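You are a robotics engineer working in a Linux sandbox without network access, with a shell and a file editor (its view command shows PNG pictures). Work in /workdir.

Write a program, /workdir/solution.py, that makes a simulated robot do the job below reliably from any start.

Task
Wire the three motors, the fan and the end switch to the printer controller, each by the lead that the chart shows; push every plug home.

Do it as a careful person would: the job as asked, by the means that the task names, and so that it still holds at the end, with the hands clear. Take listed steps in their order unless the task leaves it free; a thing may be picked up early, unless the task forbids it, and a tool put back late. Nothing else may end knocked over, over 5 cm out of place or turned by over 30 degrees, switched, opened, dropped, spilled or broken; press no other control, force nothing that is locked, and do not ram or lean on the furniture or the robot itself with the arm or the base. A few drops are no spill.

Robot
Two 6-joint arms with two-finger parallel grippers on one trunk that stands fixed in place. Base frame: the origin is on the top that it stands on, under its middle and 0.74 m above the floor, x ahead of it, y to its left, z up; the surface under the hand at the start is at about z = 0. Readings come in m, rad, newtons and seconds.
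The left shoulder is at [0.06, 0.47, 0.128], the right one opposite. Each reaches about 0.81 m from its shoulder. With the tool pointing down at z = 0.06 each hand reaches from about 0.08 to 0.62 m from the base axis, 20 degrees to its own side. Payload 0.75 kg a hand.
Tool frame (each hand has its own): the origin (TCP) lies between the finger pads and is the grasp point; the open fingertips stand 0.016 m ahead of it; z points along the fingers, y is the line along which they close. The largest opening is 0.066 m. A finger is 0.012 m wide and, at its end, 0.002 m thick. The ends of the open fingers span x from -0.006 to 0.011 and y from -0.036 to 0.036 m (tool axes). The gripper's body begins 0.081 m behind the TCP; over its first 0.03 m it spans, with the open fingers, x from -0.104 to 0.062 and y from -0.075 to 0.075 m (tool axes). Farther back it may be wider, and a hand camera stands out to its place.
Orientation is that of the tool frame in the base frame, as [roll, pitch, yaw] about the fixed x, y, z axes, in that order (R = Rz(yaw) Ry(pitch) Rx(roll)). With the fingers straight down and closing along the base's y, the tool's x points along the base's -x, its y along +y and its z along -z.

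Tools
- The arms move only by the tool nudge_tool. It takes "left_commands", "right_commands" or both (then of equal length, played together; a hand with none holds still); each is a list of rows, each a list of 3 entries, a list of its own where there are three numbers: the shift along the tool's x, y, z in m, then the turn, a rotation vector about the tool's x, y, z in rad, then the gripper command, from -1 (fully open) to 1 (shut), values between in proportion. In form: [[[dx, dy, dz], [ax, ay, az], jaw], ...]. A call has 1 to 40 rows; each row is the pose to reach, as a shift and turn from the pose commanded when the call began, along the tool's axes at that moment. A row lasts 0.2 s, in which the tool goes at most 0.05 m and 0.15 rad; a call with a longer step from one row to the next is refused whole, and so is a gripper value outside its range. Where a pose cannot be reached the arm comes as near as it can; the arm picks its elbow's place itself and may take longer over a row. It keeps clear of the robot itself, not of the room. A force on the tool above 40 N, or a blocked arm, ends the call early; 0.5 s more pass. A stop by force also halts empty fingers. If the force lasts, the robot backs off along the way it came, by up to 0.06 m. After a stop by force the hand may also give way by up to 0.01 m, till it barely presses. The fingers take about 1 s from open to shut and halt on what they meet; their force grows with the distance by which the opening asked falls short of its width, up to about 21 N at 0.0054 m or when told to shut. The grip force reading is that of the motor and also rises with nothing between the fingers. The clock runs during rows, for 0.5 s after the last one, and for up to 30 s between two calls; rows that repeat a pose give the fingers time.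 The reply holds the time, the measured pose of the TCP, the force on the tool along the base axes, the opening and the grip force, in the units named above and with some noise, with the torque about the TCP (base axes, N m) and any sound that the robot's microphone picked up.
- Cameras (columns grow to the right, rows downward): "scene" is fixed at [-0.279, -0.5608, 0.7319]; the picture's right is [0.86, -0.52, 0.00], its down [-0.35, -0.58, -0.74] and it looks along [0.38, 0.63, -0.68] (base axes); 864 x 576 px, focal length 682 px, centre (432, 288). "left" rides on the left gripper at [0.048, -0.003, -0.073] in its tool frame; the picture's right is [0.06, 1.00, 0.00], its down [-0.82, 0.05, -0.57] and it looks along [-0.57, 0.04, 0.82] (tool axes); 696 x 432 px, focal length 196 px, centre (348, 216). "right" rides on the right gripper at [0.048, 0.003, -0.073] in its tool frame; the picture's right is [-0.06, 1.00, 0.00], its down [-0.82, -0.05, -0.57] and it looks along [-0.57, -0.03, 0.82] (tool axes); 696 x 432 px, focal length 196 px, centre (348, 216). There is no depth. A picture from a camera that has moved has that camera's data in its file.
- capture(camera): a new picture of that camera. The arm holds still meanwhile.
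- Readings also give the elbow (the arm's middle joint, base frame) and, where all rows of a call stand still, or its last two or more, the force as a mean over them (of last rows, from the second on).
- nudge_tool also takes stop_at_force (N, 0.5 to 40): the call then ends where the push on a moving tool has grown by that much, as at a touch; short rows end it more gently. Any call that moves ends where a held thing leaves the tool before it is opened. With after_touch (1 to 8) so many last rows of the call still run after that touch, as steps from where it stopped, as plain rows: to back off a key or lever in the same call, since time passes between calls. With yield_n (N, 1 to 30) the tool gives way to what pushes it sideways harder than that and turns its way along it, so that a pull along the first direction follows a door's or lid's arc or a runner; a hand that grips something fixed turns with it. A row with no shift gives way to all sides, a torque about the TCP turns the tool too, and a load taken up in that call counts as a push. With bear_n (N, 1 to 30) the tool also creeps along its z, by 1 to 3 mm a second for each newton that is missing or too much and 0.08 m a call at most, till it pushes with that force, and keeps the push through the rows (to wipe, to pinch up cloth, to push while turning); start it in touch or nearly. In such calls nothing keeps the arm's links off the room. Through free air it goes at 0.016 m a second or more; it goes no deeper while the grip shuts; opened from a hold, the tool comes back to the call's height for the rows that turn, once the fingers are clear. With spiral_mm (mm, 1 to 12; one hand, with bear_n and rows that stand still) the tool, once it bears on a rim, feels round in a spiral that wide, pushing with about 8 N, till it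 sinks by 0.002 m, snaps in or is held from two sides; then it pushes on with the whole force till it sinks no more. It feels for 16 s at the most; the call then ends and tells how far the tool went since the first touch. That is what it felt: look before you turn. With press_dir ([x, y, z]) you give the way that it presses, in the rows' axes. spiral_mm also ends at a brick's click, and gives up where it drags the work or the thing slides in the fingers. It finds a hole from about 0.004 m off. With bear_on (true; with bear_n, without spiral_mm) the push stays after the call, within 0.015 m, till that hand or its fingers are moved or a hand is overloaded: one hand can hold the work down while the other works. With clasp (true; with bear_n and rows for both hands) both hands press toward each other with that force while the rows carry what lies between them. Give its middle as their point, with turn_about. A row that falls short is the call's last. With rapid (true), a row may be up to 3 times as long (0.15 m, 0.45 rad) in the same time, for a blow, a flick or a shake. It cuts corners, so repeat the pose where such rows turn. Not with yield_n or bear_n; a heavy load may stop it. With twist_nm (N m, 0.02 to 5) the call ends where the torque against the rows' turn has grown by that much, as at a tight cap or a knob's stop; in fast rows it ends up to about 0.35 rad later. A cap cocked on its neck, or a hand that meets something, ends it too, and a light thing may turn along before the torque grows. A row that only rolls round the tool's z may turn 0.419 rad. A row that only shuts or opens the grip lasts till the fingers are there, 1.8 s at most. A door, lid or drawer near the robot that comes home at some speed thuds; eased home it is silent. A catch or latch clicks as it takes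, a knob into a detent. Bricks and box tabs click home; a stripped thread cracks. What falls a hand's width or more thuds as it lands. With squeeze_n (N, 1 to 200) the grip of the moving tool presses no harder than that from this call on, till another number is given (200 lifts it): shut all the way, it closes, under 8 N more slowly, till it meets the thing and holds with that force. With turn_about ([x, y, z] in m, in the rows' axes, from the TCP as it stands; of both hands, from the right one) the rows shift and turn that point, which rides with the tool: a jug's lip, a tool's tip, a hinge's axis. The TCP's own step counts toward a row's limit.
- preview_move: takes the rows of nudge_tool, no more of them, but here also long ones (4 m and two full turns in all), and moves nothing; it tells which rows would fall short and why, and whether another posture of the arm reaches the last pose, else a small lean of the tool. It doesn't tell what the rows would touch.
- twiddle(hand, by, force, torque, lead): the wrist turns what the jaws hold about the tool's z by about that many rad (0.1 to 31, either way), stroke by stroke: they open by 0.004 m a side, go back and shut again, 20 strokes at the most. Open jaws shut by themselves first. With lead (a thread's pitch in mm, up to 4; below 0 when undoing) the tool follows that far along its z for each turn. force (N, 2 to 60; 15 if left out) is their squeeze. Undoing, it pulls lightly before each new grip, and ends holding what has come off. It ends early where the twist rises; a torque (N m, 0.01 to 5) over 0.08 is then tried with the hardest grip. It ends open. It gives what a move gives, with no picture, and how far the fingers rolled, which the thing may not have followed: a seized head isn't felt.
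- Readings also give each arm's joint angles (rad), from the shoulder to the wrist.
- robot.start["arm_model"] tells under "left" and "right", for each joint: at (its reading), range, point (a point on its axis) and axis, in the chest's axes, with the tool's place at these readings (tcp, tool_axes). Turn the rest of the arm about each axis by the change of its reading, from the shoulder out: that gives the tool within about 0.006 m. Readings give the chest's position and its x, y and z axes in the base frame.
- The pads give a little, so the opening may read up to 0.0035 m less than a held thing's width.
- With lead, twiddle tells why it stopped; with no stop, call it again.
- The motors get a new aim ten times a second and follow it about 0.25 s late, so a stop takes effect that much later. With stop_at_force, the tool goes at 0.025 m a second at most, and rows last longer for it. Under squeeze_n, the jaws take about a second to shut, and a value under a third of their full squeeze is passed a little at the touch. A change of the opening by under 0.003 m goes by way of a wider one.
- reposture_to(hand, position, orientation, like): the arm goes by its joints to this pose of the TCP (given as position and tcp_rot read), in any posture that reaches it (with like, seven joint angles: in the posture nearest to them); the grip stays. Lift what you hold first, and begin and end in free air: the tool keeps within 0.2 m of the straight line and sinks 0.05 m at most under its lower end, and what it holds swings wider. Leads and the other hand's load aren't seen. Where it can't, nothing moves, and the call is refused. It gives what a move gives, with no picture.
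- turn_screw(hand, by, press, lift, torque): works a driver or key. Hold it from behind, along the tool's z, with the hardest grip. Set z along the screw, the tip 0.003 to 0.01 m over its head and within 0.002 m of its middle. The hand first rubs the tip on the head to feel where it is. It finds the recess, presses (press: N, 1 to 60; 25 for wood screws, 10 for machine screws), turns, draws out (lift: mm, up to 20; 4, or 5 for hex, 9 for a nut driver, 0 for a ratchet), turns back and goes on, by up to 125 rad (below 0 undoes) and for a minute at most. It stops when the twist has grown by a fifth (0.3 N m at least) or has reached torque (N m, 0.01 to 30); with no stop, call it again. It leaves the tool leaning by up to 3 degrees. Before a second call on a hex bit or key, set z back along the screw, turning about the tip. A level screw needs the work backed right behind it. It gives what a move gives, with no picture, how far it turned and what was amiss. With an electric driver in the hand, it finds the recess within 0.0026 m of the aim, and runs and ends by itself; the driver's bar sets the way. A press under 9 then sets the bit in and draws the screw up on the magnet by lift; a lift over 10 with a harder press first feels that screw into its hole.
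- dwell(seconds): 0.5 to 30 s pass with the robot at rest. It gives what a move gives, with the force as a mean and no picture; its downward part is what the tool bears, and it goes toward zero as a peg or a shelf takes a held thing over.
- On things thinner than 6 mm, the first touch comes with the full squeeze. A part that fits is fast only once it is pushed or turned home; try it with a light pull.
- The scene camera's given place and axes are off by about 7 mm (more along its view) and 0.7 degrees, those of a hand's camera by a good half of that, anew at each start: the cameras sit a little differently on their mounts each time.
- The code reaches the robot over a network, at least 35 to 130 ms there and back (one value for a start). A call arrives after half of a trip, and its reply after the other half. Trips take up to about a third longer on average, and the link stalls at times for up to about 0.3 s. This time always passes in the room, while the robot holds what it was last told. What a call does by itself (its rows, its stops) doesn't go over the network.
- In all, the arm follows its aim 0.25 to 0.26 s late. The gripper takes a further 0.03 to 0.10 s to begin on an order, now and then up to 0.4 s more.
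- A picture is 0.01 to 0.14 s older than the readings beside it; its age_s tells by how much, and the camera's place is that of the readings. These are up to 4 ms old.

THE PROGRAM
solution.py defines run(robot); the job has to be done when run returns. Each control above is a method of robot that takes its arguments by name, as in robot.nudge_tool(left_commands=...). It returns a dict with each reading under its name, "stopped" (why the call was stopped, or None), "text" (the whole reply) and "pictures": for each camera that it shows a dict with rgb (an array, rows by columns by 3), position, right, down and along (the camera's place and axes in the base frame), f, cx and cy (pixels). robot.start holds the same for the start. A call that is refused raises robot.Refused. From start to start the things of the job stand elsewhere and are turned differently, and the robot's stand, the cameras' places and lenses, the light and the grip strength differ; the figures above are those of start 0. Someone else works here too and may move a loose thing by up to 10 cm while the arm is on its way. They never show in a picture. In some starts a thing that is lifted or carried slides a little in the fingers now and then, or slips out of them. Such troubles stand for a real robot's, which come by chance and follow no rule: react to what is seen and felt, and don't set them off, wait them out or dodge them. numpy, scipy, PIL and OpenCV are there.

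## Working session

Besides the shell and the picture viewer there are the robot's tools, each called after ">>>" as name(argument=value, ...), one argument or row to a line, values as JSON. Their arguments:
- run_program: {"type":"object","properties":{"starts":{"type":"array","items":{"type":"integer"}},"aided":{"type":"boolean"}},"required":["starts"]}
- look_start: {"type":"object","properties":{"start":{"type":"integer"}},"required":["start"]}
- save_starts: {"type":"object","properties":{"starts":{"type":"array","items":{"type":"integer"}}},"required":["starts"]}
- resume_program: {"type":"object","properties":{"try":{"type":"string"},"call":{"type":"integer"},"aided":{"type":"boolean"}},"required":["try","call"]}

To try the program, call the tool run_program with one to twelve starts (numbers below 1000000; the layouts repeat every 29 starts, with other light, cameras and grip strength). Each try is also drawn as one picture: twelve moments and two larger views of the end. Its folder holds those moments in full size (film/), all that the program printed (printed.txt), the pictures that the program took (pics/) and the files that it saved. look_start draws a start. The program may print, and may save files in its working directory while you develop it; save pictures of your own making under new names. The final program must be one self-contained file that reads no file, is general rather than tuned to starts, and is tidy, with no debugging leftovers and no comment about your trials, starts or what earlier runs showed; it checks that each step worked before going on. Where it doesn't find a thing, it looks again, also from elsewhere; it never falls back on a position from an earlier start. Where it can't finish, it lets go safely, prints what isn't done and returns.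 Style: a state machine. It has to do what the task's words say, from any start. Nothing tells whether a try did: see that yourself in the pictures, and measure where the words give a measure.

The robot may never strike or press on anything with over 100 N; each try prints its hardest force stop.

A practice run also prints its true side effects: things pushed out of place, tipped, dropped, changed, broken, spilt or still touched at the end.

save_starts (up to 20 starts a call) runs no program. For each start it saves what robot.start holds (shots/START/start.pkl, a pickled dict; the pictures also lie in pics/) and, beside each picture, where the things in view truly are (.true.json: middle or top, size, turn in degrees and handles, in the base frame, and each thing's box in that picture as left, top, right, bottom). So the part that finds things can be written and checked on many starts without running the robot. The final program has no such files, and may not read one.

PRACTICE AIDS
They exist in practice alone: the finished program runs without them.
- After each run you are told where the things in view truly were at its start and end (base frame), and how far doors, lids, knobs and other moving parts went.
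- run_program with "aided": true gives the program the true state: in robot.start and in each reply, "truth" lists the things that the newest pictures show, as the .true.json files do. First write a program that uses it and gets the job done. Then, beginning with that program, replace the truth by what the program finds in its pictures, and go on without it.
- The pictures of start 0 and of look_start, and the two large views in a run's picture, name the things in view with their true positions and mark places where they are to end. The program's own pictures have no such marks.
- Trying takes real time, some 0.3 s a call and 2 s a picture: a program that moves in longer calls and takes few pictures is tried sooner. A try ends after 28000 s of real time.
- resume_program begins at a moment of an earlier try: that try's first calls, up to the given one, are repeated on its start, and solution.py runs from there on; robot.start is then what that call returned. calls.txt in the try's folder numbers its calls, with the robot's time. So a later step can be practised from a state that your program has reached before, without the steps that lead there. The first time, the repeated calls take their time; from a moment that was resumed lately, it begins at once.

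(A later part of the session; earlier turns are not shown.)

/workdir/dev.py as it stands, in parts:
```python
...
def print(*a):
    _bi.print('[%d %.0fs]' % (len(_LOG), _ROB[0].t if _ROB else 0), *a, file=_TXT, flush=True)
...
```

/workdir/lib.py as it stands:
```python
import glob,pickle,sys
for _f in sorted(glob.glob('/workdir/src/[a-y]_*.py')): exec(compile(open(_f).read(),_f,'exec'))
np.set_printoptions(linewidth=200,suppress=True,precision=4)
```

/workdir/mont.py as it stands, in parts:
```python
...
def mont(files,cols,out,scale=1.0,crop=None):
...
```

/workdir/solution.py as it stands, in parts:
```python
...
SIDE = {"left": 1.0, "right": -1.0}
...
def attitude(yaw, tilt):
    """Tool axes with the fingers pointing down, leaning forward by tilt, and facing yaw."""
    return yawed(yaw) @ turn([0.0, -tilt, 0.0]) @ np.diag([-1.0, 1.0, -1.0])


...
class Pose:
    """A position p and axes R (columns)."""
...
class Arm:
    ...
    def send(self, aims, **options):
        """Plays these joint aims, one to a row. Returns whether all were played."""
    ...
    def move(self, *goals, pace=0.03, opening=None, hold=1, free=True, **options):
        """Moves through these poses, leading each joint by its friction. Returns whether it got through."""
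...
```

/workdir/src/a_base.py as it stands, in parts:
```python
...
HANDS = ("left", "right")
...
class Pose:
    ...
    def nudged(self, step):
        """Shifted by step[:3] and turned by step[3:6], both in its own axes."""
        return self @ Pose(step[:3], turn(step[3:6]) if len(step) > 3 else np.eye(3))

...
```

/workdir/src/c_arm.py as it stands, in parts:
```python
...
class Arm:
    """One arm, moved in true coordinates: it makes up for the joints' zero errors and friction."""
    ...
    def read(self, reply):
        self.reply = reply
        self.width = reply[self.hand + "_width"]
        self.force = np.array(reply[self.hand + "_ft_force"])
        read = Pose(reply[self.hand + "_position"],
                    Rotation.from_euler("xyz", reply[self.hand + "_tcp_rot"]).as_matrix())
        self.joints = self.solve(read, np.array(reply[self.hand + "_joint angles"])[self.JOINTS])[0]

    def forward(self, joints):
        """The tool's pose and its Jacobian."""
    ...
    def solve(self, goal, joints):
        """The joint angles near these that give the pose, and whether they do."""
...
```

```bash
cd /workdir; for s in 0 1 9; do echo "=== $s"; grep -v "^\[[0-9]* [0-9]*s\] left [0-4]\|^\[[0-9]* [0-9]*s\] right [0-4]\|stops so far: [0-9], the hardest at [0-9]* N'\]" runs/006_start$s/notes.txt | cut -c1-220 | tail -n 34; done; python3 - <<'E'
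import pickle,numpy as np
L=pickle.load(open('/workdir/runs/006_start0/log.pkl','rb'))
for i in (24,26,27,28): print(i,L[i][0],L[i][2]['text'][:900]); print()
print(L[0][2]['arm_model']['left']['range'])
E
```

```text
=== 0
[95 124s]  push -0.002 [ 0.3576  0.6015  0.1216 -1.2616 -3.4066  8.4295] [-5.4 -4.6 -0.5] [ -9.6498  14.7166 -11.2462   0.2514   1.378   -8.1196]
[96 125s]  push -0.005 [ 1.156   1.122  -0.705  -3.4773  2.907   9.477 ] [-9.1 -5.9  5.6] [-14.6846  13.3278 -10.9241   0.4648  -7.7534  -5.6371]
[97 126s]  push -0.008 [ 1.7732  1.4558 -1.8029 -4.8984  8.0936  6.8444] [-12.5  -7.7   6. ] [-20.9106  11.6745 -11.9812  -4.217  -10.7971 -10.6599]
[98 127s]  push -0.012 [ 3.5607  0.8347 -2.7105 -8.1188 13.4987 10.5924] [-14.1  -8.5   4.6] [-23.7969  13.2134 -15.7862 -17.4043 -13.0025  -5.1746]
[99 128s]  push -0.016 [  4.9703   0.7959  -4.6965 -10.4789  18.7454   9.6362] [-16.9  -8.1   4.4] [-29.6736  10.4116 -19.5776 -19.8192 -12.8912 -10.6971]
[100 129s]  push -0.022 [  6.9058   0.6248  -7.0755 -16.2777  28.3372  16.4951] [-22.3  -9.5   4.3] [-36.9611   9.0314 -25.2051 -27.3116 -15.0561  -5.1336]
[101 130s]  push -0.028 [  9.8619   0.4593  -9.3958 -20.5291  35.7837  14.9381] [-23.2 -10.6   4.2] [-42.9919   5.3621 -28.6924 -31.0121 -17.3496  -9.7687]
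[102 131s]  push -0.034 [ 15.1102   0.345  -10.1654 -25.1609  36.2034  16.385 ] [-24.9 -11.    3.9] [-45.9204   3.3928 -29.6939 -26.6047 -19.728  -13.7528]
[103 131s] [([0.275, -0.264, 0.023], -1.0, 112), ([0.114, -0.346, 0.006], -59.0, 90)] [ 0.2864 -0.2662  0.0302]
[107 135s] [([0.274, -0.265, 0.028], 0.0, 97), ([0.114, -0.346, 0.006], -60.0, 90)] [ 0.2864 -0.2662  0.0302]
[109 138s] plug [ 0.1113 -0.3466  0.0055] -59.49910968997176 0.8060212955297889 [([0.274, -0.265, 0.028], 0.0), ([0.114, -0.346, 0.006], -60.0)]
[110 140s]  err [-0.1916 -0.3653 -1.6938 -6.5264  4.3852 -6.2672] [-0.1  1.   4.5]
[111 141s]  err [-0.9156  0.1481 -0.6923  1.3385 -1.5798  1.505 ] [-0.9  1.3  3.2]
[112 142s]  err [-1.0122  0.3481 -4.5912  1.3347 -1.5779  1.5096] [-0.5  0.4  4.7]
[114 143s] width 0.0151
[114 143s] held [ 2.6373 -0.8736 13.7695] [-0.0053  0.3618  0.1273] 0.9943666429313455 -0.4635332479052727
[115 147s]  err [-2.0528  1.4138  0.2956 11.7362 -6.3258  1.148 ]
[116 147s] held [ 2.5612 -0.8804 14.046 ] [ 0.0992 -0.253  -0.0003] 0.9999999607660143 -0.4652694997438818
[116 147s] socket [ 0.134   0.0304 -0.3025  0.4844 -0.3443  0.2072] 0.8558410946307096 -0.2577100118033749
[117 148s]  err 0.012 [ 1.2702 -0.3036  0.7473  0.5314 -2.4221 -4.9024] [-2.7 -5.7  0.3] [  6.7409  12.9927  -2.4489   1.7143 -17.8917   9.8488]
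[118 149s]  err 0.008 [-0.1847 -0.3214 -0.555   4.5491  2.2512  1.4017] [-3.3 -6.9  0. ] [  6.0127  10.7458   3.6696  -1.2171 -19.655    6.6781]
[119 150s]  err 0.005 [ 0.3368  0.5583  1.1502 -1.3462 -0.3853 -0.5844] [0.1 0.9 2. ] [  6.7915  12.4357   7.8569   3.4176 -12.9559   5.6776]
[120 151s]  err 0.002 [ 1.9081  3.2247  1.0372  8.6582 -5.1326  1.0915] [-2.1 -7.8 -0.6] [ 5.8219 15.8045 -7.6083 -0.5645 -8.0993  8.1466]
[122 152s]  push -0.002 [ 0.0935 -0.0078  0.2424 -2.2997  0.7837 -2.6783] [-4.7 -8.7  2.1] [  1.7556  14.2791  -3.4569  -5.6805 -21.6436   2.0478]
[123 153s]  push -0.005 [ 0.3978  0.4376  0.2427 -2.2767  0.8019 -0.6727] [-5.4 -8.7  2.5] [ -4.5791  16.0958  -6.406   -4.5585 -22.0354  -2.6958]
[124 154s]  push -0.008 [ 0.5075  0.9794  0.2412 -0.3966  0.6819  0.0051] [ -9.  -13.2   3.6] [-11.2514  18.5737 -10.4758  -1.1953 -20.8086  -9.8611]
[125 155s]  push -0.012 [ 0.5599  1.1155  0.0716 -1.7012  8.8986  1.3838] [-10.9 -15.6   5.7] [-16.5826  21.0625 -12.3626  -8.072  -24.9032  -7.2186]
[126 156s]  push -0.016 [ 0.9585  1.1793 -0.5236 -6.0534 14.2626  1.7621] [-12.4 -16.5   6.7] [-22.8984  20.9928 -12.8151 -19.6172 -31.2037  -8.4229]
[127 157s]  push -0.022 [  1.5774   1.2085  -2.5807 -12.6897  13.6341   7.3937] [-15.8 -16.7   6.2] [-35.8224  20.7514 -20.7892 -15.001  -32.2041 -18.3338]
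[128 158s]  push -0.028 [  3.8113   0.9937  -5.9142 -18.7628  22.0803   5.1411] [-17.7 -20.5   4.9] [-41.1143  15.6037 -22.6511 -21.5755 -35.1834 -21.7255]
[129 159s]  push -0.034 [  5.1643   1.259   -6.9766 -21.1267  30.2903  13.2805] [-20.9 -21.8   4.5] [-47.482   18.4873 -28.8552 -29.7569 -35.2126 -15.4669]
[130 159s] [([0.273, -0.264, 0.028], -2.0, 96), ([0.273, -0.079, 0.024], -1.0, 109)] [ 0.288  -0.0814  0.0297]
[134 163s] [([0.273, -0.264, 0.028], -2.0, 96), ([0.272, -0.08, 0.026], 2.0, 102)] [ 0.288  -0.0814  0.0297]
[135 166s] cpu 12.214400058999999
=== 1
[98 119s]  push -0.012 [ 3.051   1.2922 -1.3708  0.8342  8.5284 -3.4135] [-16.1 -11.2  10. ] [-31.1584  18.9866 -22.1355  -6.5854  -8.9634 -29.291 ]
[99 120s]    << nudge_tool ['heard: snap']
[99 120s]  push -0.016 [ 8.1555  0.829  -1.3959 -2.3781  8.6707 -4.5595] [-12.3 -10.2   7.6] [-27.9446  16.9869 -19.6381  -6.3092 -11.7682 -26.2433]
[100 121s]  push -0.022 [ 8.5961  1.0116 -2.0017 -5.4282 15.6933 -0.8144] [-22.6 -17.5  14.4] [-40.5713  22.147  -26.232  -14.1064 -17.6976 -28.0792]
[101 122s]  push -0.028 [  9.2892   1.1068  -4.7032 -14.4977  25.9038   6.9337] [-27.7 -17.8  16.6] [-51.5253  19.9901 -31.4149 -22.2288 -22.6817 -24.0087]
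[102 123s]    << nudge_tool ['stops so far: 1, the hardest at 40 N', 'stopped in row 2 (right hand): the force on the tool passed its limit at 40 N (the readings are from after the stop); the commanded pose is now the me
[102 123s]  push -0.034 [  9.7188   0.897   -5.9084 -16.4964  32.9267   6.1629] [0.  1.1 3.7] [0. 0. 0. 0. 0. 0.]
[103 123s] [([0.276, -0.214, 0.027], 0.0, 100), ([0.181, -0.284, 0.006], -5.0, 90)] [ 0.2882 -0.2166  0.0298]
[107 127s] [([0.276, -0.215, 0.028], 0.0, 98), ([0.181, -0.284, 0.006], -5.0, 90)] [ 0.2882 -0.2166  0.0298]
[109 129s] plug [ 0.1813 -0.2863  0.0061] -4.752474802094984 0.7829557312219446 [([0.276, -0.215, 0.028], 0.0), ([0.181, -0.284, 0.006], -5.0)]
[110 130s]  err [ 0.2208 -1.4926 -1.9527 -0.5466 -1.1772 -6.6727] [-0.7  0.7  4. ]
[111 131s]  err [-1.2115 -1.0656 -1.145  -1.1051  5.4571  0.9822] [-0.5  1.4  3.9]
[112 133s]  err [-0.6524 -1.2147 -1.3077 -0.0182  6.5516 -6.2339] [-5.  -1.6 20.4]
[113 134s]    << nudge_tool ['stops so far: 2, the hardest at 40 N', 'stopped in row 1 (right hand): the force on the tool passed its limit at 40 N (the readings are from after the stop); the commanded pose is now the me
[114 134s] width 0.0211
[114 134s] held [-1.97   -2.6855 13.5907] [ 0.1458  0.2436 -4.2369] 0.9999999619354668 -0.2555309548433261
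[115 137s]  err [ 1.0878 -0.1126  5.3918 14.0853 -4.5729  2.2097]
[116 137s] held [-2.013  -0.2133 13.2855] [-0.2447  0.7529 -1.0707] 0.9999999621422749 -0.2544215957832091
[116 137s] socket [-0.2956 -0.279   0.0762 -0.083  -0.5458  0.0191] 0.9999999723265139 -0.04943372532473303
[117 138s]  err 0.012 [ 0.5893  1.7762  6.4415 12.7658 -7.5536 -1.5863] [ 1.7  7.8 -2.8] [ -2.0499 -31.3346  13.032   -8.1061  -5.6305   5.5425]
[118 139s]  err 0.008 [ 0.3794  1.2582  1.6194  6.3986 -3.3325  0.3807] [-0.3  0.1 -5.1] [ -2.0573 -31.7529  -3.2906  -9.686   -4.4632   2.5436]
[119 140s]  err 0.005 [ 1.2394 -0.3712 -0.4964 -1.9103  1.7498 -1.6924] [-1.1  1.1 -2.9] [ -5.5637 -25.7091  -5.0443  -6.5146 -12.8121  -1.6095]
[120 140s]  err 0.002 [ 0.1198  0.6677 -0.3599 -1.4876 -2.3275 -3.5584] [-3.  -5.7  1. ] [-2.4956 -2.3891 -8.7002 -5.8419 -4.3643  5.3339]
[122 142s]  push -0.002 [ 0.8925 -0.2168 -0.3132 -3.3969 -0.6484  2.7716] [-3.6 -9.6 -0.5] [-5.9025 -3.5062 -7.7354 -6.7708 -5.4145  2.757 ]
[123 143s]  push -0.005 [ 1.437   0.7387 -0.5537 -1.675   3.3295  5.3295] [-4.8 -8.5  1. ] [ -9.5991  -2.836   -8.3557  -8.3182 -14.3437   3.6165]
[124 144s]  push -0.008 [ 1.9125  1.4738 -0.6611  1.1359  3.3239  5.3736] [-7.7 -7.3  4.6] [-14.9703  -1.225  -11.5633 -11.1381 -12.1306  -3.1165]
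[125 145s]  push -0.012 [ 1.8805  1.5375 -0.8927  1.0998  7.2925  5.2531] [ -9.3 -14.5   4.5] [-21.745    1.7865 -16.1824 -15.0039  -9.2719  -8.0661]
[126 146s]  push -0.016 [ 1.7585  1.6885 -2.0546 -3.6007 12.2401  3.3629] [-12.7 -17.6   4. ] [-29.0272   0.182  -15.9905 -19.3922 -19.5741 -13.2003]
[127 146s]  push -0.022 [ 0.8672  4.7882 -3.0742 -3.1024 15.2737 15.5799] [-12.6 -11.2   2.1] [-43.0144  -0.0693 -18.3227 -22.1291 -18.4591 -14.467 ]
[128 148s]  push -0.028 [ 0.9905 10.8243 -5.4922  1.8124 17.4579 34.5414] [-15.7 -12.8   2. ] [-55.885   -7.2272 -14.2891 -24.8129  -9.253  -10.0608]
[129 149s]  push -0.034 [ 0.8476 12.6406 -6.1926 -7.3937 23.2711 45.2659] [-16.1 -13.6   0. ] [-67.4759  -9.592  -10.5902 -30.5172 -10.5242  -4.358 ]
[130 149s] [([0.275, -0.215, 0.028], -1.0, 96), ([0.269, -0.019, 0.025], 3.0, 90)] [ 0.2872 -0.0318  0.0301]
[134 152s] [([0.275, -0.215, 0.028], -1.0, 96), ([0.217, -0.076, 0.006], 61.0, 90)] [ 0.2872 -0.0318  0.0301]
[135 156s] cpu 12.521601382999998
=== 9
[114 146s] width 0.0
[114 146s] held [ 14.0102 -20.3798  97.907 ] [ -0.3186   1.4764 -50.8567] 0.9999999515474005 -0.11319380852019924
[115 151s]  err [ 272.4098   28.9291  -73.3594   15.7003   -4.5871 -880.7746]
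[116 151s] held [ 15.7471 -17.7945  98.169 ] [ -0.3878   1.3257 -50.687 ] 0.40630818237448457 -0.11273790657565784
[116 151s] socket [0. 0. 0. 0. 0. 0.] 0.0 0.0
[117 155s]  err 0.012 [ 269.8851   20.4379  -64.9178   26.2235    0.6559 -870.5778] [ 0.7 -5.8 -2.4] [-689.1305  250.1148   24.1697 -146.4172 -263.5712  330.1598]
[118 159s]  err 0.008 [ 267.2693   14.872   -62.5111   26.8899    5.5279 -858.3472] [ 0.9 -6.4 -1.6] [-687.2454  248.6406   25.1517 -147.842  -263.0832  333.9068]
[119 163s]  err 0.005 [ 267.1948    9.586   -59.8534   25.6972   12.7346 -851.6737] [ 1.  -6.2 -1.3] [-693.2478  243.9738   27.3339 -143.8539 -258.4212  330.7581]
[120 166s]  err 0.002 [ 263.6969    6.5169  -57.9045   27.9658   14.3962 -844.1716] [ 0.8 -5.1 -0.9] [-687.7162  246.5474   25.7101 -148.7724 -260.1045  340.2468]
[122 171s]  push -0.002 [-278.185    31.2387   53.8678  -28.9748  -16.1505  837.1261] [ 0.8 -5.9 -1.6] [-689.001   238.1017   26.8207 -150.8208 -254.3806  341.6827]
[123 174s]  push -0.005 [-276.4675   34.0969   54.4887  -26.7235  -15.6541  830.4415] [ 0.  -5.9 -1.5] [-690.8838  235.2915   30.7915 -147.7357 -254.4262  331.1761]
[124 178s]  push -0.008 [-274.3184   36.0601   54.989   -27.1698  -14.961   832.5236] [ 0.4 -6.5 -0.8] [-689.635   234.5244   32.956  -149.2454 -256.7882  334.4702]
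[125 182s]  push -0.012 [-271.8202   38.995    54.1508  -29.7327  -14.5572  832.385 ] [ 0.9 -6.5 -1.4] [-690.6402  229.3074   35.8212 -147.8565 -257.7355  332.0335]
[126 186s]  push -0.016 [-268.9045   41.496    54.3817  -30.8649  -16.6258  833.5369] [ 0.5 -6.1 -1.8] [-692.0478  228.203    36.8254 -144.5726 -258.9974  330.177 ]
[127 190s]  push -0.022 [-263.8388   46.6319   54.4905  -31.1053  -13.1615  832.5011] [ 0.7 -5.7 -1.6] [-686.7484  222.0946   43.5617 -148.6055 -261.5327  334.2031]
[128 194s]  push -0.028 [-260.5985   50.1188   53.4095  -32.3371  -12.8185  826.5089] [ 0.5 -6.6 -1.6] [-691.9901  218.5719   42.9531 -142.7748 -259.9602  319.5031]
[129 198s]  push -0.034 [-258.2799   55.3004   52.862   -33.0303  -12.1526  830.6343] [ 0.3 -6.1 -1.5] [-695.7404  211.3463   48.4857 -142.199  -260.088   318.3516]
[130 198s] [([0.276, -0.265, 0.028], 0.0, 95), ([0.149, -0.361, 0.006], -41.0, 90)] [ 0.2937 -0.0825  0.03  ]
[134 204s] [([0.276, -0.265, 0.028], 0.0, 95), ([0.149, -0.361, 0.006], -41.0, 90)] [ 0.2937 -0.0825  0.03  ]
[134 204s] Traceback (most recent call last):
  File "solution.py", line 708, in run
    _run(_Rec(robot))
    ~~~~^^^^^^^^^^^^^
  File "solution.py", line 676, in run
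    a.move(Pose([.22,SIDE[h]*.36,.2],attitude(0,0)))
    ~~~~~~^^^^^^^^^^^^^^^^^^^^^^^^^^^^^^^^^^^^^^^^^^
  File "solution.py", line 526, in move
    path, aims, before = self.route(goals, pace), [], self.joints
                         ~~~~~~~~~~^^^^^^^^^^^^^
  File "solution.py", line 517, in route
    raise Unreachable(f"the {self.hand} hand can't get to {np.round(goal.p, 3)}")
<run_path>.Unreachable: the right hand can't get to [ 0.22 -0.36  0.2 ]

[134 204s] cpu 13.101522732
24 nudge_tool time_s: 43.3
left_position: [0.2105, 0.3553, 0.2054]
left_tcp_rot: [-3.11, -0.044, 3.131]
left_ft_force: [1.3, -0.6, -1.3]
left_ft_torque: [-0.03, -0.08, 0.01]
left_width: 0.0659
left_finger_force: 0.1
left_joint angles: [0.599, -0.553, 0.0, 2.155, 0.051, 1.559, 0.586]
left_elbow: [-0.0282, 0.5289, 0.4116]
right_position: [0.2231, -0.357, 0.2034]
right_tcp_rot: [3.129, 0.018, 3.098]
right_ft_force: [0.9, 0.9, -3.6]
right_ft_torque: [0.02, -0.22, -0.01]
right_width: 0.0661
right_finger_force: 0.0
right_joint angles: [0.607, -0.548, 0.0, 2.159, 0.0, 1.51, 0.649]
right_elbow: [-0.0259, -0.5314, 0.4173]
right joints allow a turn about the tool's z of: [2.269, -3.665]
chest position: [-0.0, 0.0001, 0.1281]
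chest axes: [[1.0, 0.0, 0.0], [0.0, 1.0, 0.0], [0.0, 0.0, 1.0]]

26 capture taken

27 nudge_tool time_s: 48.4
left_position: [0.1725, 0.3643, 0.0666]
left_tcp_rot: [3.108, 0.33, -2.822]
left_ft_force: [-0.3, -0.5, 3.9]
left_ft_torque: [0.16, 0.1, 0.11]
left_width: 0.0299
left_finger_force: 0.0
left_joint angles: [1.187, -0.574, 0.0, 2.695, -0.38, 1.066, 1.703]
left_elbow: [0.0179, 0.5775, 0.4152]
left hand out of reach, approached as far as the arm can: row 5 (row 5: the arm would meet the robot's body; short by 0.008 m and 0.0 rad)
right_position: [0.2235, -0.357, 0.2045]
right_tcp_rot: [3.128, 0.019, 3.098]
right_ft_force: [-0.6, 1.5, -2.5]
right_ft_torque: [0.01, -0.1, -0.01]
right_width: 0.0661
right_finger_force: 0.2
right_joint angles: [0.606, -0.55, 0.0, 2.155, 0.0, 1.511, 0.648]
right_elbow: [-0.0259, -0.5314, 0.4173]
left joints allow a turn about the tool's z of: [1.92, -0.698]
chest position: [-0.0, 0.0001, 0.1281]
chest axes: [[1.0, 0.0, 0.0], [0.0, 1.0, 0.0], [0.0, 0.0,

28 nudge_tool time_s: 49.6
left_position: [0.1731, 0.3682, 0.0705]
left_tcp_rot: [3.1, 0.338, -2.821]
left_ft_force: [-1.1, 0.0, 4.3]
left_ft_torque: [0.14, 0.08, 0.09]
left_width: 0.0299
left_finger_force: 0.1
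left_joint angles: [1.187, -0.592, 0.0, 2.691, -0.384, 1.096, 1.702]
left_elbow: [0.0173, 0.5796, 0.4072]
left hand out of reach, approached as far as the arm can: row 3 (row 3: the arm would meet the robot's body; short by 0.005 m and 0.0 rad)
right_position: [0.2235, -0.357, 0.2048]
right_tcp_rot: [3.128, 0.019, 3.098]
right_ft_force: [-0.1, 0.0, -1.7]
right_ft_torque: [0.0, -0.08, 0.02]
right_width: 0.0661
right_finger_force: 0.1
right_joint angles: [0.606, -0.55, 0.0, 2.155, 0.0, 1.511, 0.648]
right_elbow: [-0.0259, -0.5314, 0.4173]
left joints allow a turn about the tool's z of: [1.92, -1.222]
chest position: [-0.0, 0.0001, 0.1281]
chest axes: [[1.0, 0.0, 0.0], [0.0, 1.0, 0.0], [0.0, 0.0, 

[[-3.05433, 3.05433], [-1.81514, 1.22173], [0.0, 0.0], [0.03491, 3.10669], [-3.05433, 3.05433], [-1.8326, 2.19911], [-3.05433, 3.05433]]
```

```bash
cd /workdir; cat > lg.py <<'E'
import pickle,cv2,numpy as np
def load(d):
    L=pickle.load(open(f'/workdir/runs/{d}/log.pkl','rb'))
    return L
def pic(L,i,cam=None):
    P=L[i][2]['pictures']; cam=cam or list(P)[0]
    p=dict(P[cam]); p['rgb']=cv2.imdecode(np.frombuffer(p['rgb'],np.uint8),1); return p
E
python3 - <<'E'
from lg import *; from mont import mont
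ims=[]
for d,idx in (('006_start1',(33,38,47,60,65,74)),('006_start9',(33,38,47,60,65,74))):
    L=load(d)
    for i in idx:
        assert L[i][0]=='capture',(i,L[i][0])
        ims.append(pic(L,i)['rgb'][::-1,::-1,::-1][120:300,258:438].copy())
mont(ims,6,'v/a.png',1.8)
E
```

```text
(no output)
```

View /workdir/v/a.png

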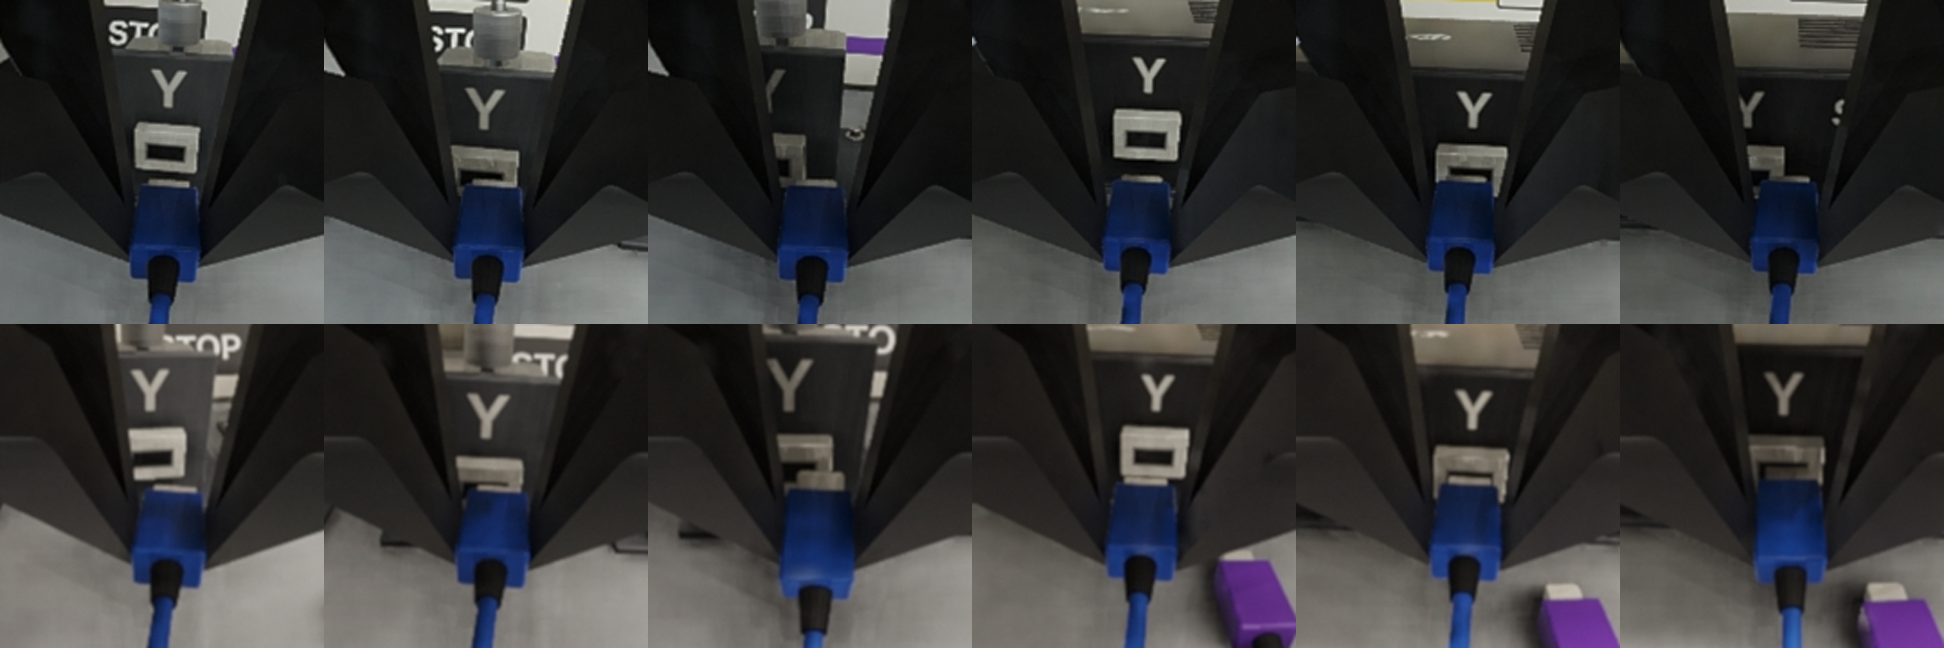

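```bash
cd /workdir; cat > an8.py <<'E'
from lib import *
from lg import *
class R: pass
out=[]
for d in ('006_start1','006_start9','006_start0'):
    L=load(d); r=R(); r.start=dict(L[0][2]); r.start['pictures']={c:pic(L,0,c) for c in ('left','right')}
    for h in HANDS:
        a=Arm(r,h); cmd=a.forward(a.aim)[0]; aim=a.aim; ok=True; rows=[]
        for i,(name,kw,rep,st) in enumerate(L[1:],1):
            if name!='nudge_tool' or h+'_commands' not in kw: continue
            row=kw[h+'_commands'][-1]; cmd=cmd.nudged(np.r_[row[0],row[1]]); a.read(rep)
            if 'out of reach' in rep['text']: break
            if rep['stopped']: cmd=a.forward(a.joints)[0]; continue
            aim=a.solve(cmd,a.joints)[0]
            J=a.forward(a.joints)[1]; tau=J.T@np.r_[rep[h+'_ft_force'],rep[h+'_ft_torque']]
            rows.append(np.r_[aim-a.joints,tau,a.joints])
        rows=np.array(rows)
        print(d,h,len(rows))
        for k in range(6):
            A=np.c_[rows[:,k],np.ones(len(rows))]; c=np.linalg.lstsq(A,-rows[:,6+k],rcond=None)[0]
            print('   j',k,c,'res',np.std(A@c+rows[:,6+k]).round(3),'span',np.ptp(rows[:,k]).round(3))
        out.append(rows)
pickle.dump(out,open('an8.pkl','wb'))
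E
OMP_NUM_THREADS=1 python3 an8.py
```

```text
006_start1 left 50
   j 0 [63.3447  0.1291] res 0.397 span 0.095
   j 1 [70.244  -0.0399] res 1.062 span 0.043
   j 2 [228.1214  -0.5108] res 1.047 span 0.042
   j 3 [73.1743 -0.5679] res 0.392 span 0.046
   j 4 [106.6691  -0.229 ] res 0.921 span 0.032
   j 5 [ 1.381  -0.0081] res 0.041 span 0.048
006_start1 right 48
   j 0 [62.9336  0.131 ] res 0.578 span 0.079
   j 1 [51.1932  0.0951] res 0.961 span 0.055
   j 2 [219.5196   0.1758] res 1.244 span 0.044
   j 3 [52.1098 -0.2975] res 0.371 span 0.047
   j 4 [118.1423  -0.4499] res 1.253 span 0.033
   j 5 [ 2.6438 -0.0164] res 0.048 span 0.047
006_start9 left 50
   j 0 [59.8755  0.1615] res 0.499 span 0.074
   j 1 [56.6335 -0.1892] res 0.857 span 0.039
   j 2 [288.8951  -0.2306] res 0.9 span 0.036
   j 3 [69.1832 -0.5544] res 0.395 span 0.042
   j 4 [137.3128  -0.5818] res 1.023 span 0.044
   j 5 [4.1984 0.0015] res 0.051 span 0.044
006_start9 right 27
   j 0 [63.2436  0.0931] res 0.523 span 0.052
   j 1 [55.4245  0.1221] res 0.815 span 0.045
   j 2 [241.6795   0.4208] res 1.024 span 0.044
   j 3 [37.2614 -0.3085] res 0.431 span 0.054
   j 4 [137.5472   0.1338] res 1.027 span 0.037
   j 5 [ 0.6432 -0.0221] res 0.049 span 0.028
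006_start0 left 7
   j 0 [-11.5641   0.1062] res 0.901 span 0.026
   j 1 [ 0.2052 -0.1724] res 0.272 span 0.042
   j 2 [101.3689   0.3599] res 1.56 span 0.034
   j 3 [ 0.9315 -0.0492] res 0.204 span 0.021
   j 4 [-55.381    0.2955] res 1.436 span 0.023
   j 5 [ 0.7653 -0.0085] res 0.037 span 0.03
006_start0 right 31
   j 0 [57.955   0.0604] res 0.462 span 0.051
   j 1 [14.7658  0.0024] res 0.905 span 0.044
   j 2 [275.1698   0.3042] res 0.833 span 0.039
   j 3 [50.7119 -0.4215] res 0.336 span 0.047
   j 4 [120.3891  -0.4339] res 1.207 span 0.03
   j 5 [ 0.6732 -0.0144] res 0.041 span 0.022
```

```bash
cd /workdir; cat > an9.py <<'E'
from lib import *
import matplotlib; 
E
python3 -c "import matplotlib" ; cat > an9.py <<'E'
from lib import *
D=pickle.load(open('an8.pkl','rb'))
im=np.full((600,1800,3),255,np.uint8)
cols=[(0,0,255),(255,0,0),(0,160,0),(0,160,200),(0,0,0),(200,0,200)]
for k in range(6):
    x0,y0=300+600*(k%3),150+300*(k//3); cv2.line(im,(x0-280,y0),(x0+280,y0),(200,200,200)); cv2.line(im,(x0,y0-140),(x0,y0+140),(200,200,200))
    sy=[20,30,15,40,25,400][k]; sx=[3000,6000,6000,6000,6000,6000][k]
    for rows,c in zip(D,cols):
        for r in rows: cv2.circle(im,(int(x0+r[k]*sx),int(y0+r[6+k]*sy)),2,c,-1)
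    cv2.putText(im,f'j{k} 100px={100/sx*1e3:.0f}mrad {100/sy:.2f}Nm',(x0-280,y0-120),0,.5,(0,0,0))
cv2.imwrite('v/a.png',im)
E
python3 an9.py
```

```text
Traceback (most recent call last):
  File "<string>", line 1, in <module>
    import matplotlib
ModuleNotFoundError: No module named 'matplotlib'
```

View /workdir/v/a.png

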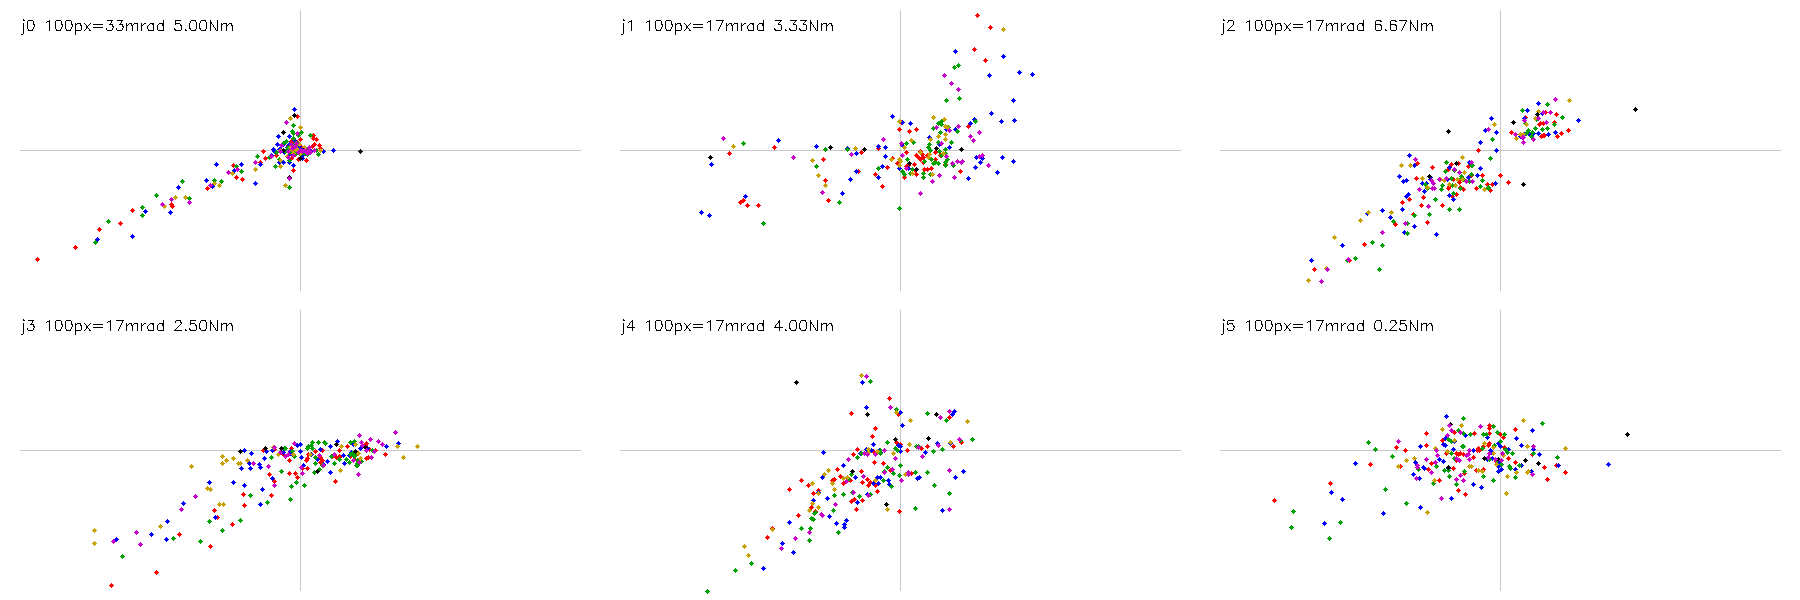

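```bash
cd /workdir; grep -n "snap\|heard" runs/006_*/notes.txt | cut -c1-150; cat > exp2.py <<'E'
def run(robot):
    arms={h:Arm(robot,h) for h in HANDS}; out={}
    for h in HANDS: arms[h].move(Pose([.22,SIDE[h]*.36,.2],attitude(0,0)))
    for h,y in (('left',.0),('right',-.265)):
        a=arms[h]
        a.move(Pose([.2,y,.1],attitude(0,.35)),Pose([.23,y,.06],attitude(0,.35)))
        base=a.aim.copy(); rec=[]
        seq=list(np.arange(0,.0201,.001))+list(np.arange(.02,-.0301,-.002))+list(np.arange(-.03,.0101,.004))
        for d in seq:
            a.send([base+d*np.array([1,1,-1,1,1,1])]*2); rec.append(np.r_[a.aim-base,a.joints-base,a.force,a.reply[h+'_ft_torque']])
        for k in range(4):
            a.send([a.aim]*2); rec.append(np.r_[a.aim-base,a.joints-base,a.force,a.reply[h+'_ft_torque']])
        out[h]=np.array(rec)
        a.move(Pose([.22,SIDE[h]*.36,.2],attitude(0,0)))
    print(robot.preview_move(left_commands=[[[0,0,0.05],[0,0,0],0],[[0.08,0.05,0.15],[0,0,0],0]]))
    import pickle; pickle.dump(out,open('stair.pkl','wb'))
E
cat src/[a-c]_*.py exp2.py dev.py > solution.py
```

```text
runs/006_start1/notes.txt:78:[99 120s]    << nudge_tool ['heard: snap']
runs/006_start9/notes.txt:88:[99 127s]    << nudge_tool ['heard: snap', 'stops so far: 1, the hardest at 43 N']
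```

>>> run_program(
  starts=[1],
  aided=true,
)

```text
start 1: the program ran to its end; ended at 138 s after 131 calls; force stops 0; side effects: none; picture: runs/007_start1/film.png
truly, at the start (base frame, m): red lead middle [0.051, -0.06, 0.003]; red plug middle [0.173, -0.082, 0.006], turned -119.0 degrees; red plug middle [0.135, -0.152, 0.006], turned -119.0 degrees; blue lead middle [0.127, 0.376, 0.003]; blue plug middle [0.249, 0.357, 0.006], turned -118.0 degrees; blue plug middle [0.212, 0.286, 0.006], turned -118.0 degrees; green lead middle [0.059, 0.198, 0.004]; green plug middle [0.154, 0.277, 0.006], turned -70.0 degrees; green plug middle [0.18, 0.211, 0.006], turned -64.0 degrees; yellow lead middle [0.064, -0.238, 0.003]; yellow plug middle [0.182, -0.203, 0.006], turned -92.0 degrees; yellow plug middle [0.179, -0.283, 0.006], turned -92.0 degrees; purple lead middle [0.082, 0.14, 0.003]; purple plug middle [0.204, 0.119, 0.006], turned -114.0 degrees; purple plug middle [0.166, 0.049, 0.006], turned -118.0 degrees; wiring chart middle [0.512, 0.097, 0.133], turned -92.0 degrees
truly, at the end (base frame, m): red lead middle [0.051, -0.06, 0.003]; red plug middle [0.173, -0.082, 0.006], turned -119.0 degrees; red plug middle [0.135, -0.152, 0.006], turned -119.0 degrees; blue lead middle [0.127, 0.376, 0.003]; blue plug middle [0.249, 0.357, 0.006], turned -118.0 degrees; blue plug middle [0.212, 0.286, 0.006], turned -118.0 degrees; green lead middle [0.059, 0.198, 0.004]; green plug middle [0.154, 0.277, 0.006], turned -70.0 degrees; green plug middle [0.18, 0.211, 0.006], turned -64.0 degrees; yellow lead middle [0.064, -0.238, 0.003]; yellow plug middle [0.182, -0.203, 0.006], turned -92.0 degrees; yellow plug middle [0.179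, -0.283, 0.006], turned -92.0 degrees; purple lead middle [0.082, 0.14, 0.003]; purple plug middle [0.204, 0.119, 0.006], turned -114.0 degrees; purple plug middle [0.166, 0.049, 0.006], turned -118.0 degrees; wiring chart middle [0.512, 0.097, 0.133], turned -92.0 degrees
```

```bash
cd /workdir; tail -3 runs/007_start1/notes.txt | cut -c1-1500; cat > an9.py <<'E'
from lib import *
D=pickle.load(open('runs/007_start1/stair.pkl','rb'))
im=np.full((900,1500,3),255,np.uint8)
cols=[(0,0,255),(255,0,0)]
for k in range(6):
    x0,y0=250+500*(k%3),225+450*(k//3); cv2.line(im,(x0-240,y0),(x0+240,y0),(200,200,200)); cv2.line(im,(x0,y0-210),(x0,y0+210),(200,200,200))
    cv2.line(im,(x0-200,y0+200),(x0+200,y0-200),(220,220,220))
    for rows,c in zip(D.values(),cols):
        P=np.c_[x0+rows[:,k]*7000,y0-rows[:,6+k]*7000].astype(np.int32); cv2.polylines(im,[P],False,c)
        for p in P: cv2.circle(im,tuple(map(int,p)),2,c,-1)
    cv2.putText(im,f'j{k} 70px=10mrad',(x0-240,y0-200),0,.5,(0,0,0))
cv2.imwrite('v/a.png',im)
print(D['left'][:22,6:12]*1e3)
E
python3 an9.py
```

```text
[132 138s] {'stopped': None, 'text': "left hand would fall short: row 2 (row 2: the arm would meet the robot's body; short by 0.061 m and 0.0 rad; no clear posture reaches the last pose from here)", 'left hand would fall short': "row 2 (row 2: the arm would meet the robot's body; short by 0.061 m and 0.0 rad; no clear posture reaches the last pose from here)", 'truth': [{'name': 'red lead', 'centre': [0.051, -0.06, 0.003], 'corners': [[-0.026, -0.05, 0.002], [0.118, -0.143, 0.006], [0.157, -0.073, 0.006], [0.0, -0.005, 0.002]], 'top_z': 0.006}, {'name': 'red plug', 'centre': [0.173, -0.082, 0.006], 'size': [0.016, 0.012, 0.041], 'yaw': -119.0, 'tilt': 90, 'foot_top_z': [0.0, 0.012]}, {'name': 'red plug',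 'centre': [0.135, -0.152, 0.006], 'size': [0.016, 0.012, 0.041], 'yaw': -119.0, 'tilt': 90, 'foot_top_z': [0.0, 0.012]}, {'name': 'blue lead', 'centre': [0.127, 0.376, 0.003], 'corners': [[0.052, 0.379, 0.002], [0.196, 0.295, 0.006], [0.233, 0.366, 0.006], [0.082, 0.437, 0.002]], 'top_z': 0.006}, {'name': 'blue plug', 'centre': [0.249, 0.357, 0.006], 'size': [0.016, 0.012, 0.041], 'yaw': -118.0, 'tilt': 90, 'foot_top_z': [0.0, 0.012]}, {'name': 'blue plug', 'centre': [0.212, 0.286, 0.006], 'size': [0.016, 0.012, 0.041], 'yaw': -118.0, 'tilt': 90, 'foot_top_z': [0.0, 0.012]}, {'name': 'green lead', 'centre': [0.059, 0.198, 0.004], 'corners': [[-0.01, 0.204, 0.002], [0.003, 0.142, 0.005], [0.163, 0.203, 0.006], [0.136, 0.271, 0.006]], 'top_z': 0.007}, {'name': 'green plug', 'ce
[132 138s] cpu 1.3942239349999999
[[ -0.7139  -2.1012  -5.5563  -5.1473   5.6188   1.2002]
 [ -0.1113   0.8526  -5.9462  -5.8561   7.0964   1.9985]
 [  0.0464   3.1741  -6.2335  -5.2418   7.3238   2.5684]
 [  0.0464   3.3079  -6.1054  -5.286    7.0809   2.676 ]
 [  0.2488   3.6418  -5.6029  -5.4257   6.3754   3.2093]
 [  0.6083   6.1827  -5.5306  -4.9718   7.1321   4.2298]
 [  1.6642   6.566   -5.1147  -5.1005   6.7555   5.5467]
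 [  3.4892   5.9564  -4.0856  -5.0338   4.9993   7.3739]
 [  5.4858   7.2882  -4.6024  -5.1611   4.9322   9.5789]
 [  5.8512   6.8573  -3.4873  -5.2853   3.7341   8.3294]
 [  7.8437   7.3732  -5.1128  -5.0759   6.1396  11.6117]
 [  9.3394   8.1258  -5.5907  -3.962    8.8587  19.1988]
 [ 10.9986  11.2044  -6.5776  -4.4386  10.4875  21.6682]
 [ 12.0948  11.6479  -6.9924  -4.4274  10.8365  22.7032]
 [ 12.2543  14.5853 -11.9973   5.337   21.2037  17.9414]
 [ 12.2951  14.8992 -12.5478   5.3752  21.4377  17.8852]
 [ 12.3358  15.3488 -12.9744   5.3723  21.43    17.9325]
 [ 14.4562  15.6375 -12.3926   5.2356  20.6603  18.3916]
 [ 16.9842  18.4929 -14.096    4.9892  22.0995  20.3162]
 [ 17.0243  18.8069 -14.648    5.0276  22.3345  20.2589]
 [ 19.9765  18.8851 -14.7857   5.1064  23.3813  22.9876]
 [ 20.0158  19.1993 -15.3381   5.1448  23.6162  22.9295]]
```

View /workdir/v/a.png

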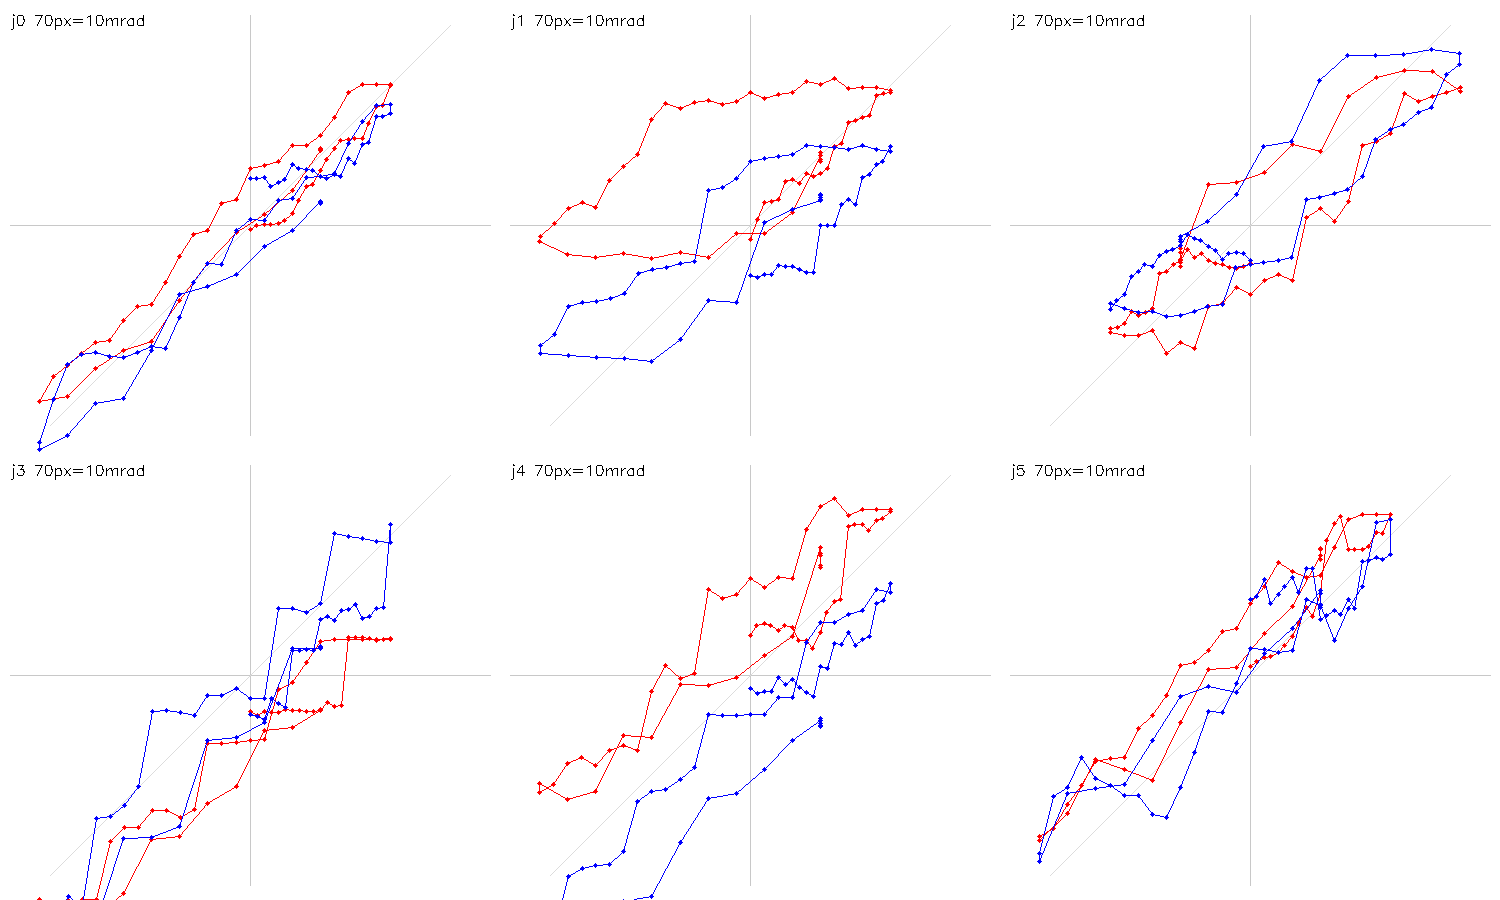

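```bash
cd /workdir; sed -i 's/a.send(\[base+d\*np.array(\[1,1,-1,1,1,1\])\]\*2)/g=base+d*np.array([1,1,-1,1,1,1]); a.send([g+np.eye(6)[5]*.05,g,g])/; /preview_move/d' exp2.py; cat src/[a-c]_*.py exp2.py dev.py > solution.py; grep -n "send(\[g" solution.py
```

```text
644:            g=base+d*np.array([1,1,-1,1,1,1]); a.send([g+np.eye(6)[5]*.05,g,g]); rec.append(np.r_[a.aim-base,a.joints-base,a.force,a.reply[h+'_ft_torque']])
```

>>> run_program(
  starts=[1],
)

```text
start 1: the program ran to its end; ended at 162 s after 130 calls; force stops 0; side effects: none; picture: runs/008_start1/film.png
truly, at the start (base frame, m): red lead middle [0.051, -0.06, 0.003]; red plug middle [0.173, -0.082, 0.006], turned -119.0 degrees; red plug middle [0.135, -0.152, 0.006], turned -119.0 degrees; blue lead middle [0.127, 0.376, 0.003]; blue plug middle [0.249, 0.357, 0.006], turned -118.0 degrees; blue plug middle [0.212, 0.286, 0.006], turned -118.0 degrees; green lead middle [0.059, 0.198, 0.004]; green plug middle [0.154, 0.277, 0.006], turned -70.0 degrees; green plug middle [0.18, 0.211, 0.006], turned -64.0 degrees; yellow lead middle [0.064, -0.238, 0.003]; yellow plug middle [0.182, -0.203, 0.006], turned -92.0 degrees; yellow plug middle [0.179, -0.283, 0.006], turned -92.0 degrees; purple lead middle [0.082, 0.14, 0.003]; purple plug middle [0.204, 0.119, 0.006], turned -114.0 degrees; purple plug middle [0.166, 0.049, 0.006], turned -118.0 degrees; wiring chart middle [0.512, 0.097, 0.133], turned -92.0 degrees
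truly, at the end (base frame, m): red lead middle [0.051, -0.06, 0.003]; red plug middle [0.173, -0.082, 0.006], turned -119.0 degrees; red plug middle [0.135, -0.152, 0.006], turned -119.0 degrees; blue lead middle [0.127, 0.376, 0.003]; blue plug middle [0.249, 0.357, 0.006], turned -118.0 degrees; blue plug middle [0.212, 0.286, 0.006], turned -118.0 degrees; green lead middle [0.059, 0.198, 0.004]; green plug middle [0.154, 0.277, 0.006], turned -70.0 degrees; green plug middle [0.18, 0.211, 0.006], turned -64.0 degrees; yellow lead middle [0.064, -0.238, 0.003]; yellow plug middle [0.182, -0.203, 0.006], turned -92.0 degrees; yellow plug middle [0.179, -0.283, 0.006], turned -92.0 degrees; purple lead middle [0.082, 0.14, 0.003]; purple plug middle [0.204, 0.119, 0.006], turned -114.0 degrees; purple plug middle [0.166, 0.049, 0.006], turned -118.0 degrees; wiring chart middle [0.512, 0.097, 0.133], turned -92.0 degrees
```

```bash
cd /workdir; sed -i 's/007_start1/008_start1/; $d' an9.py; python3 an9.py
```

```text
(no output)
```

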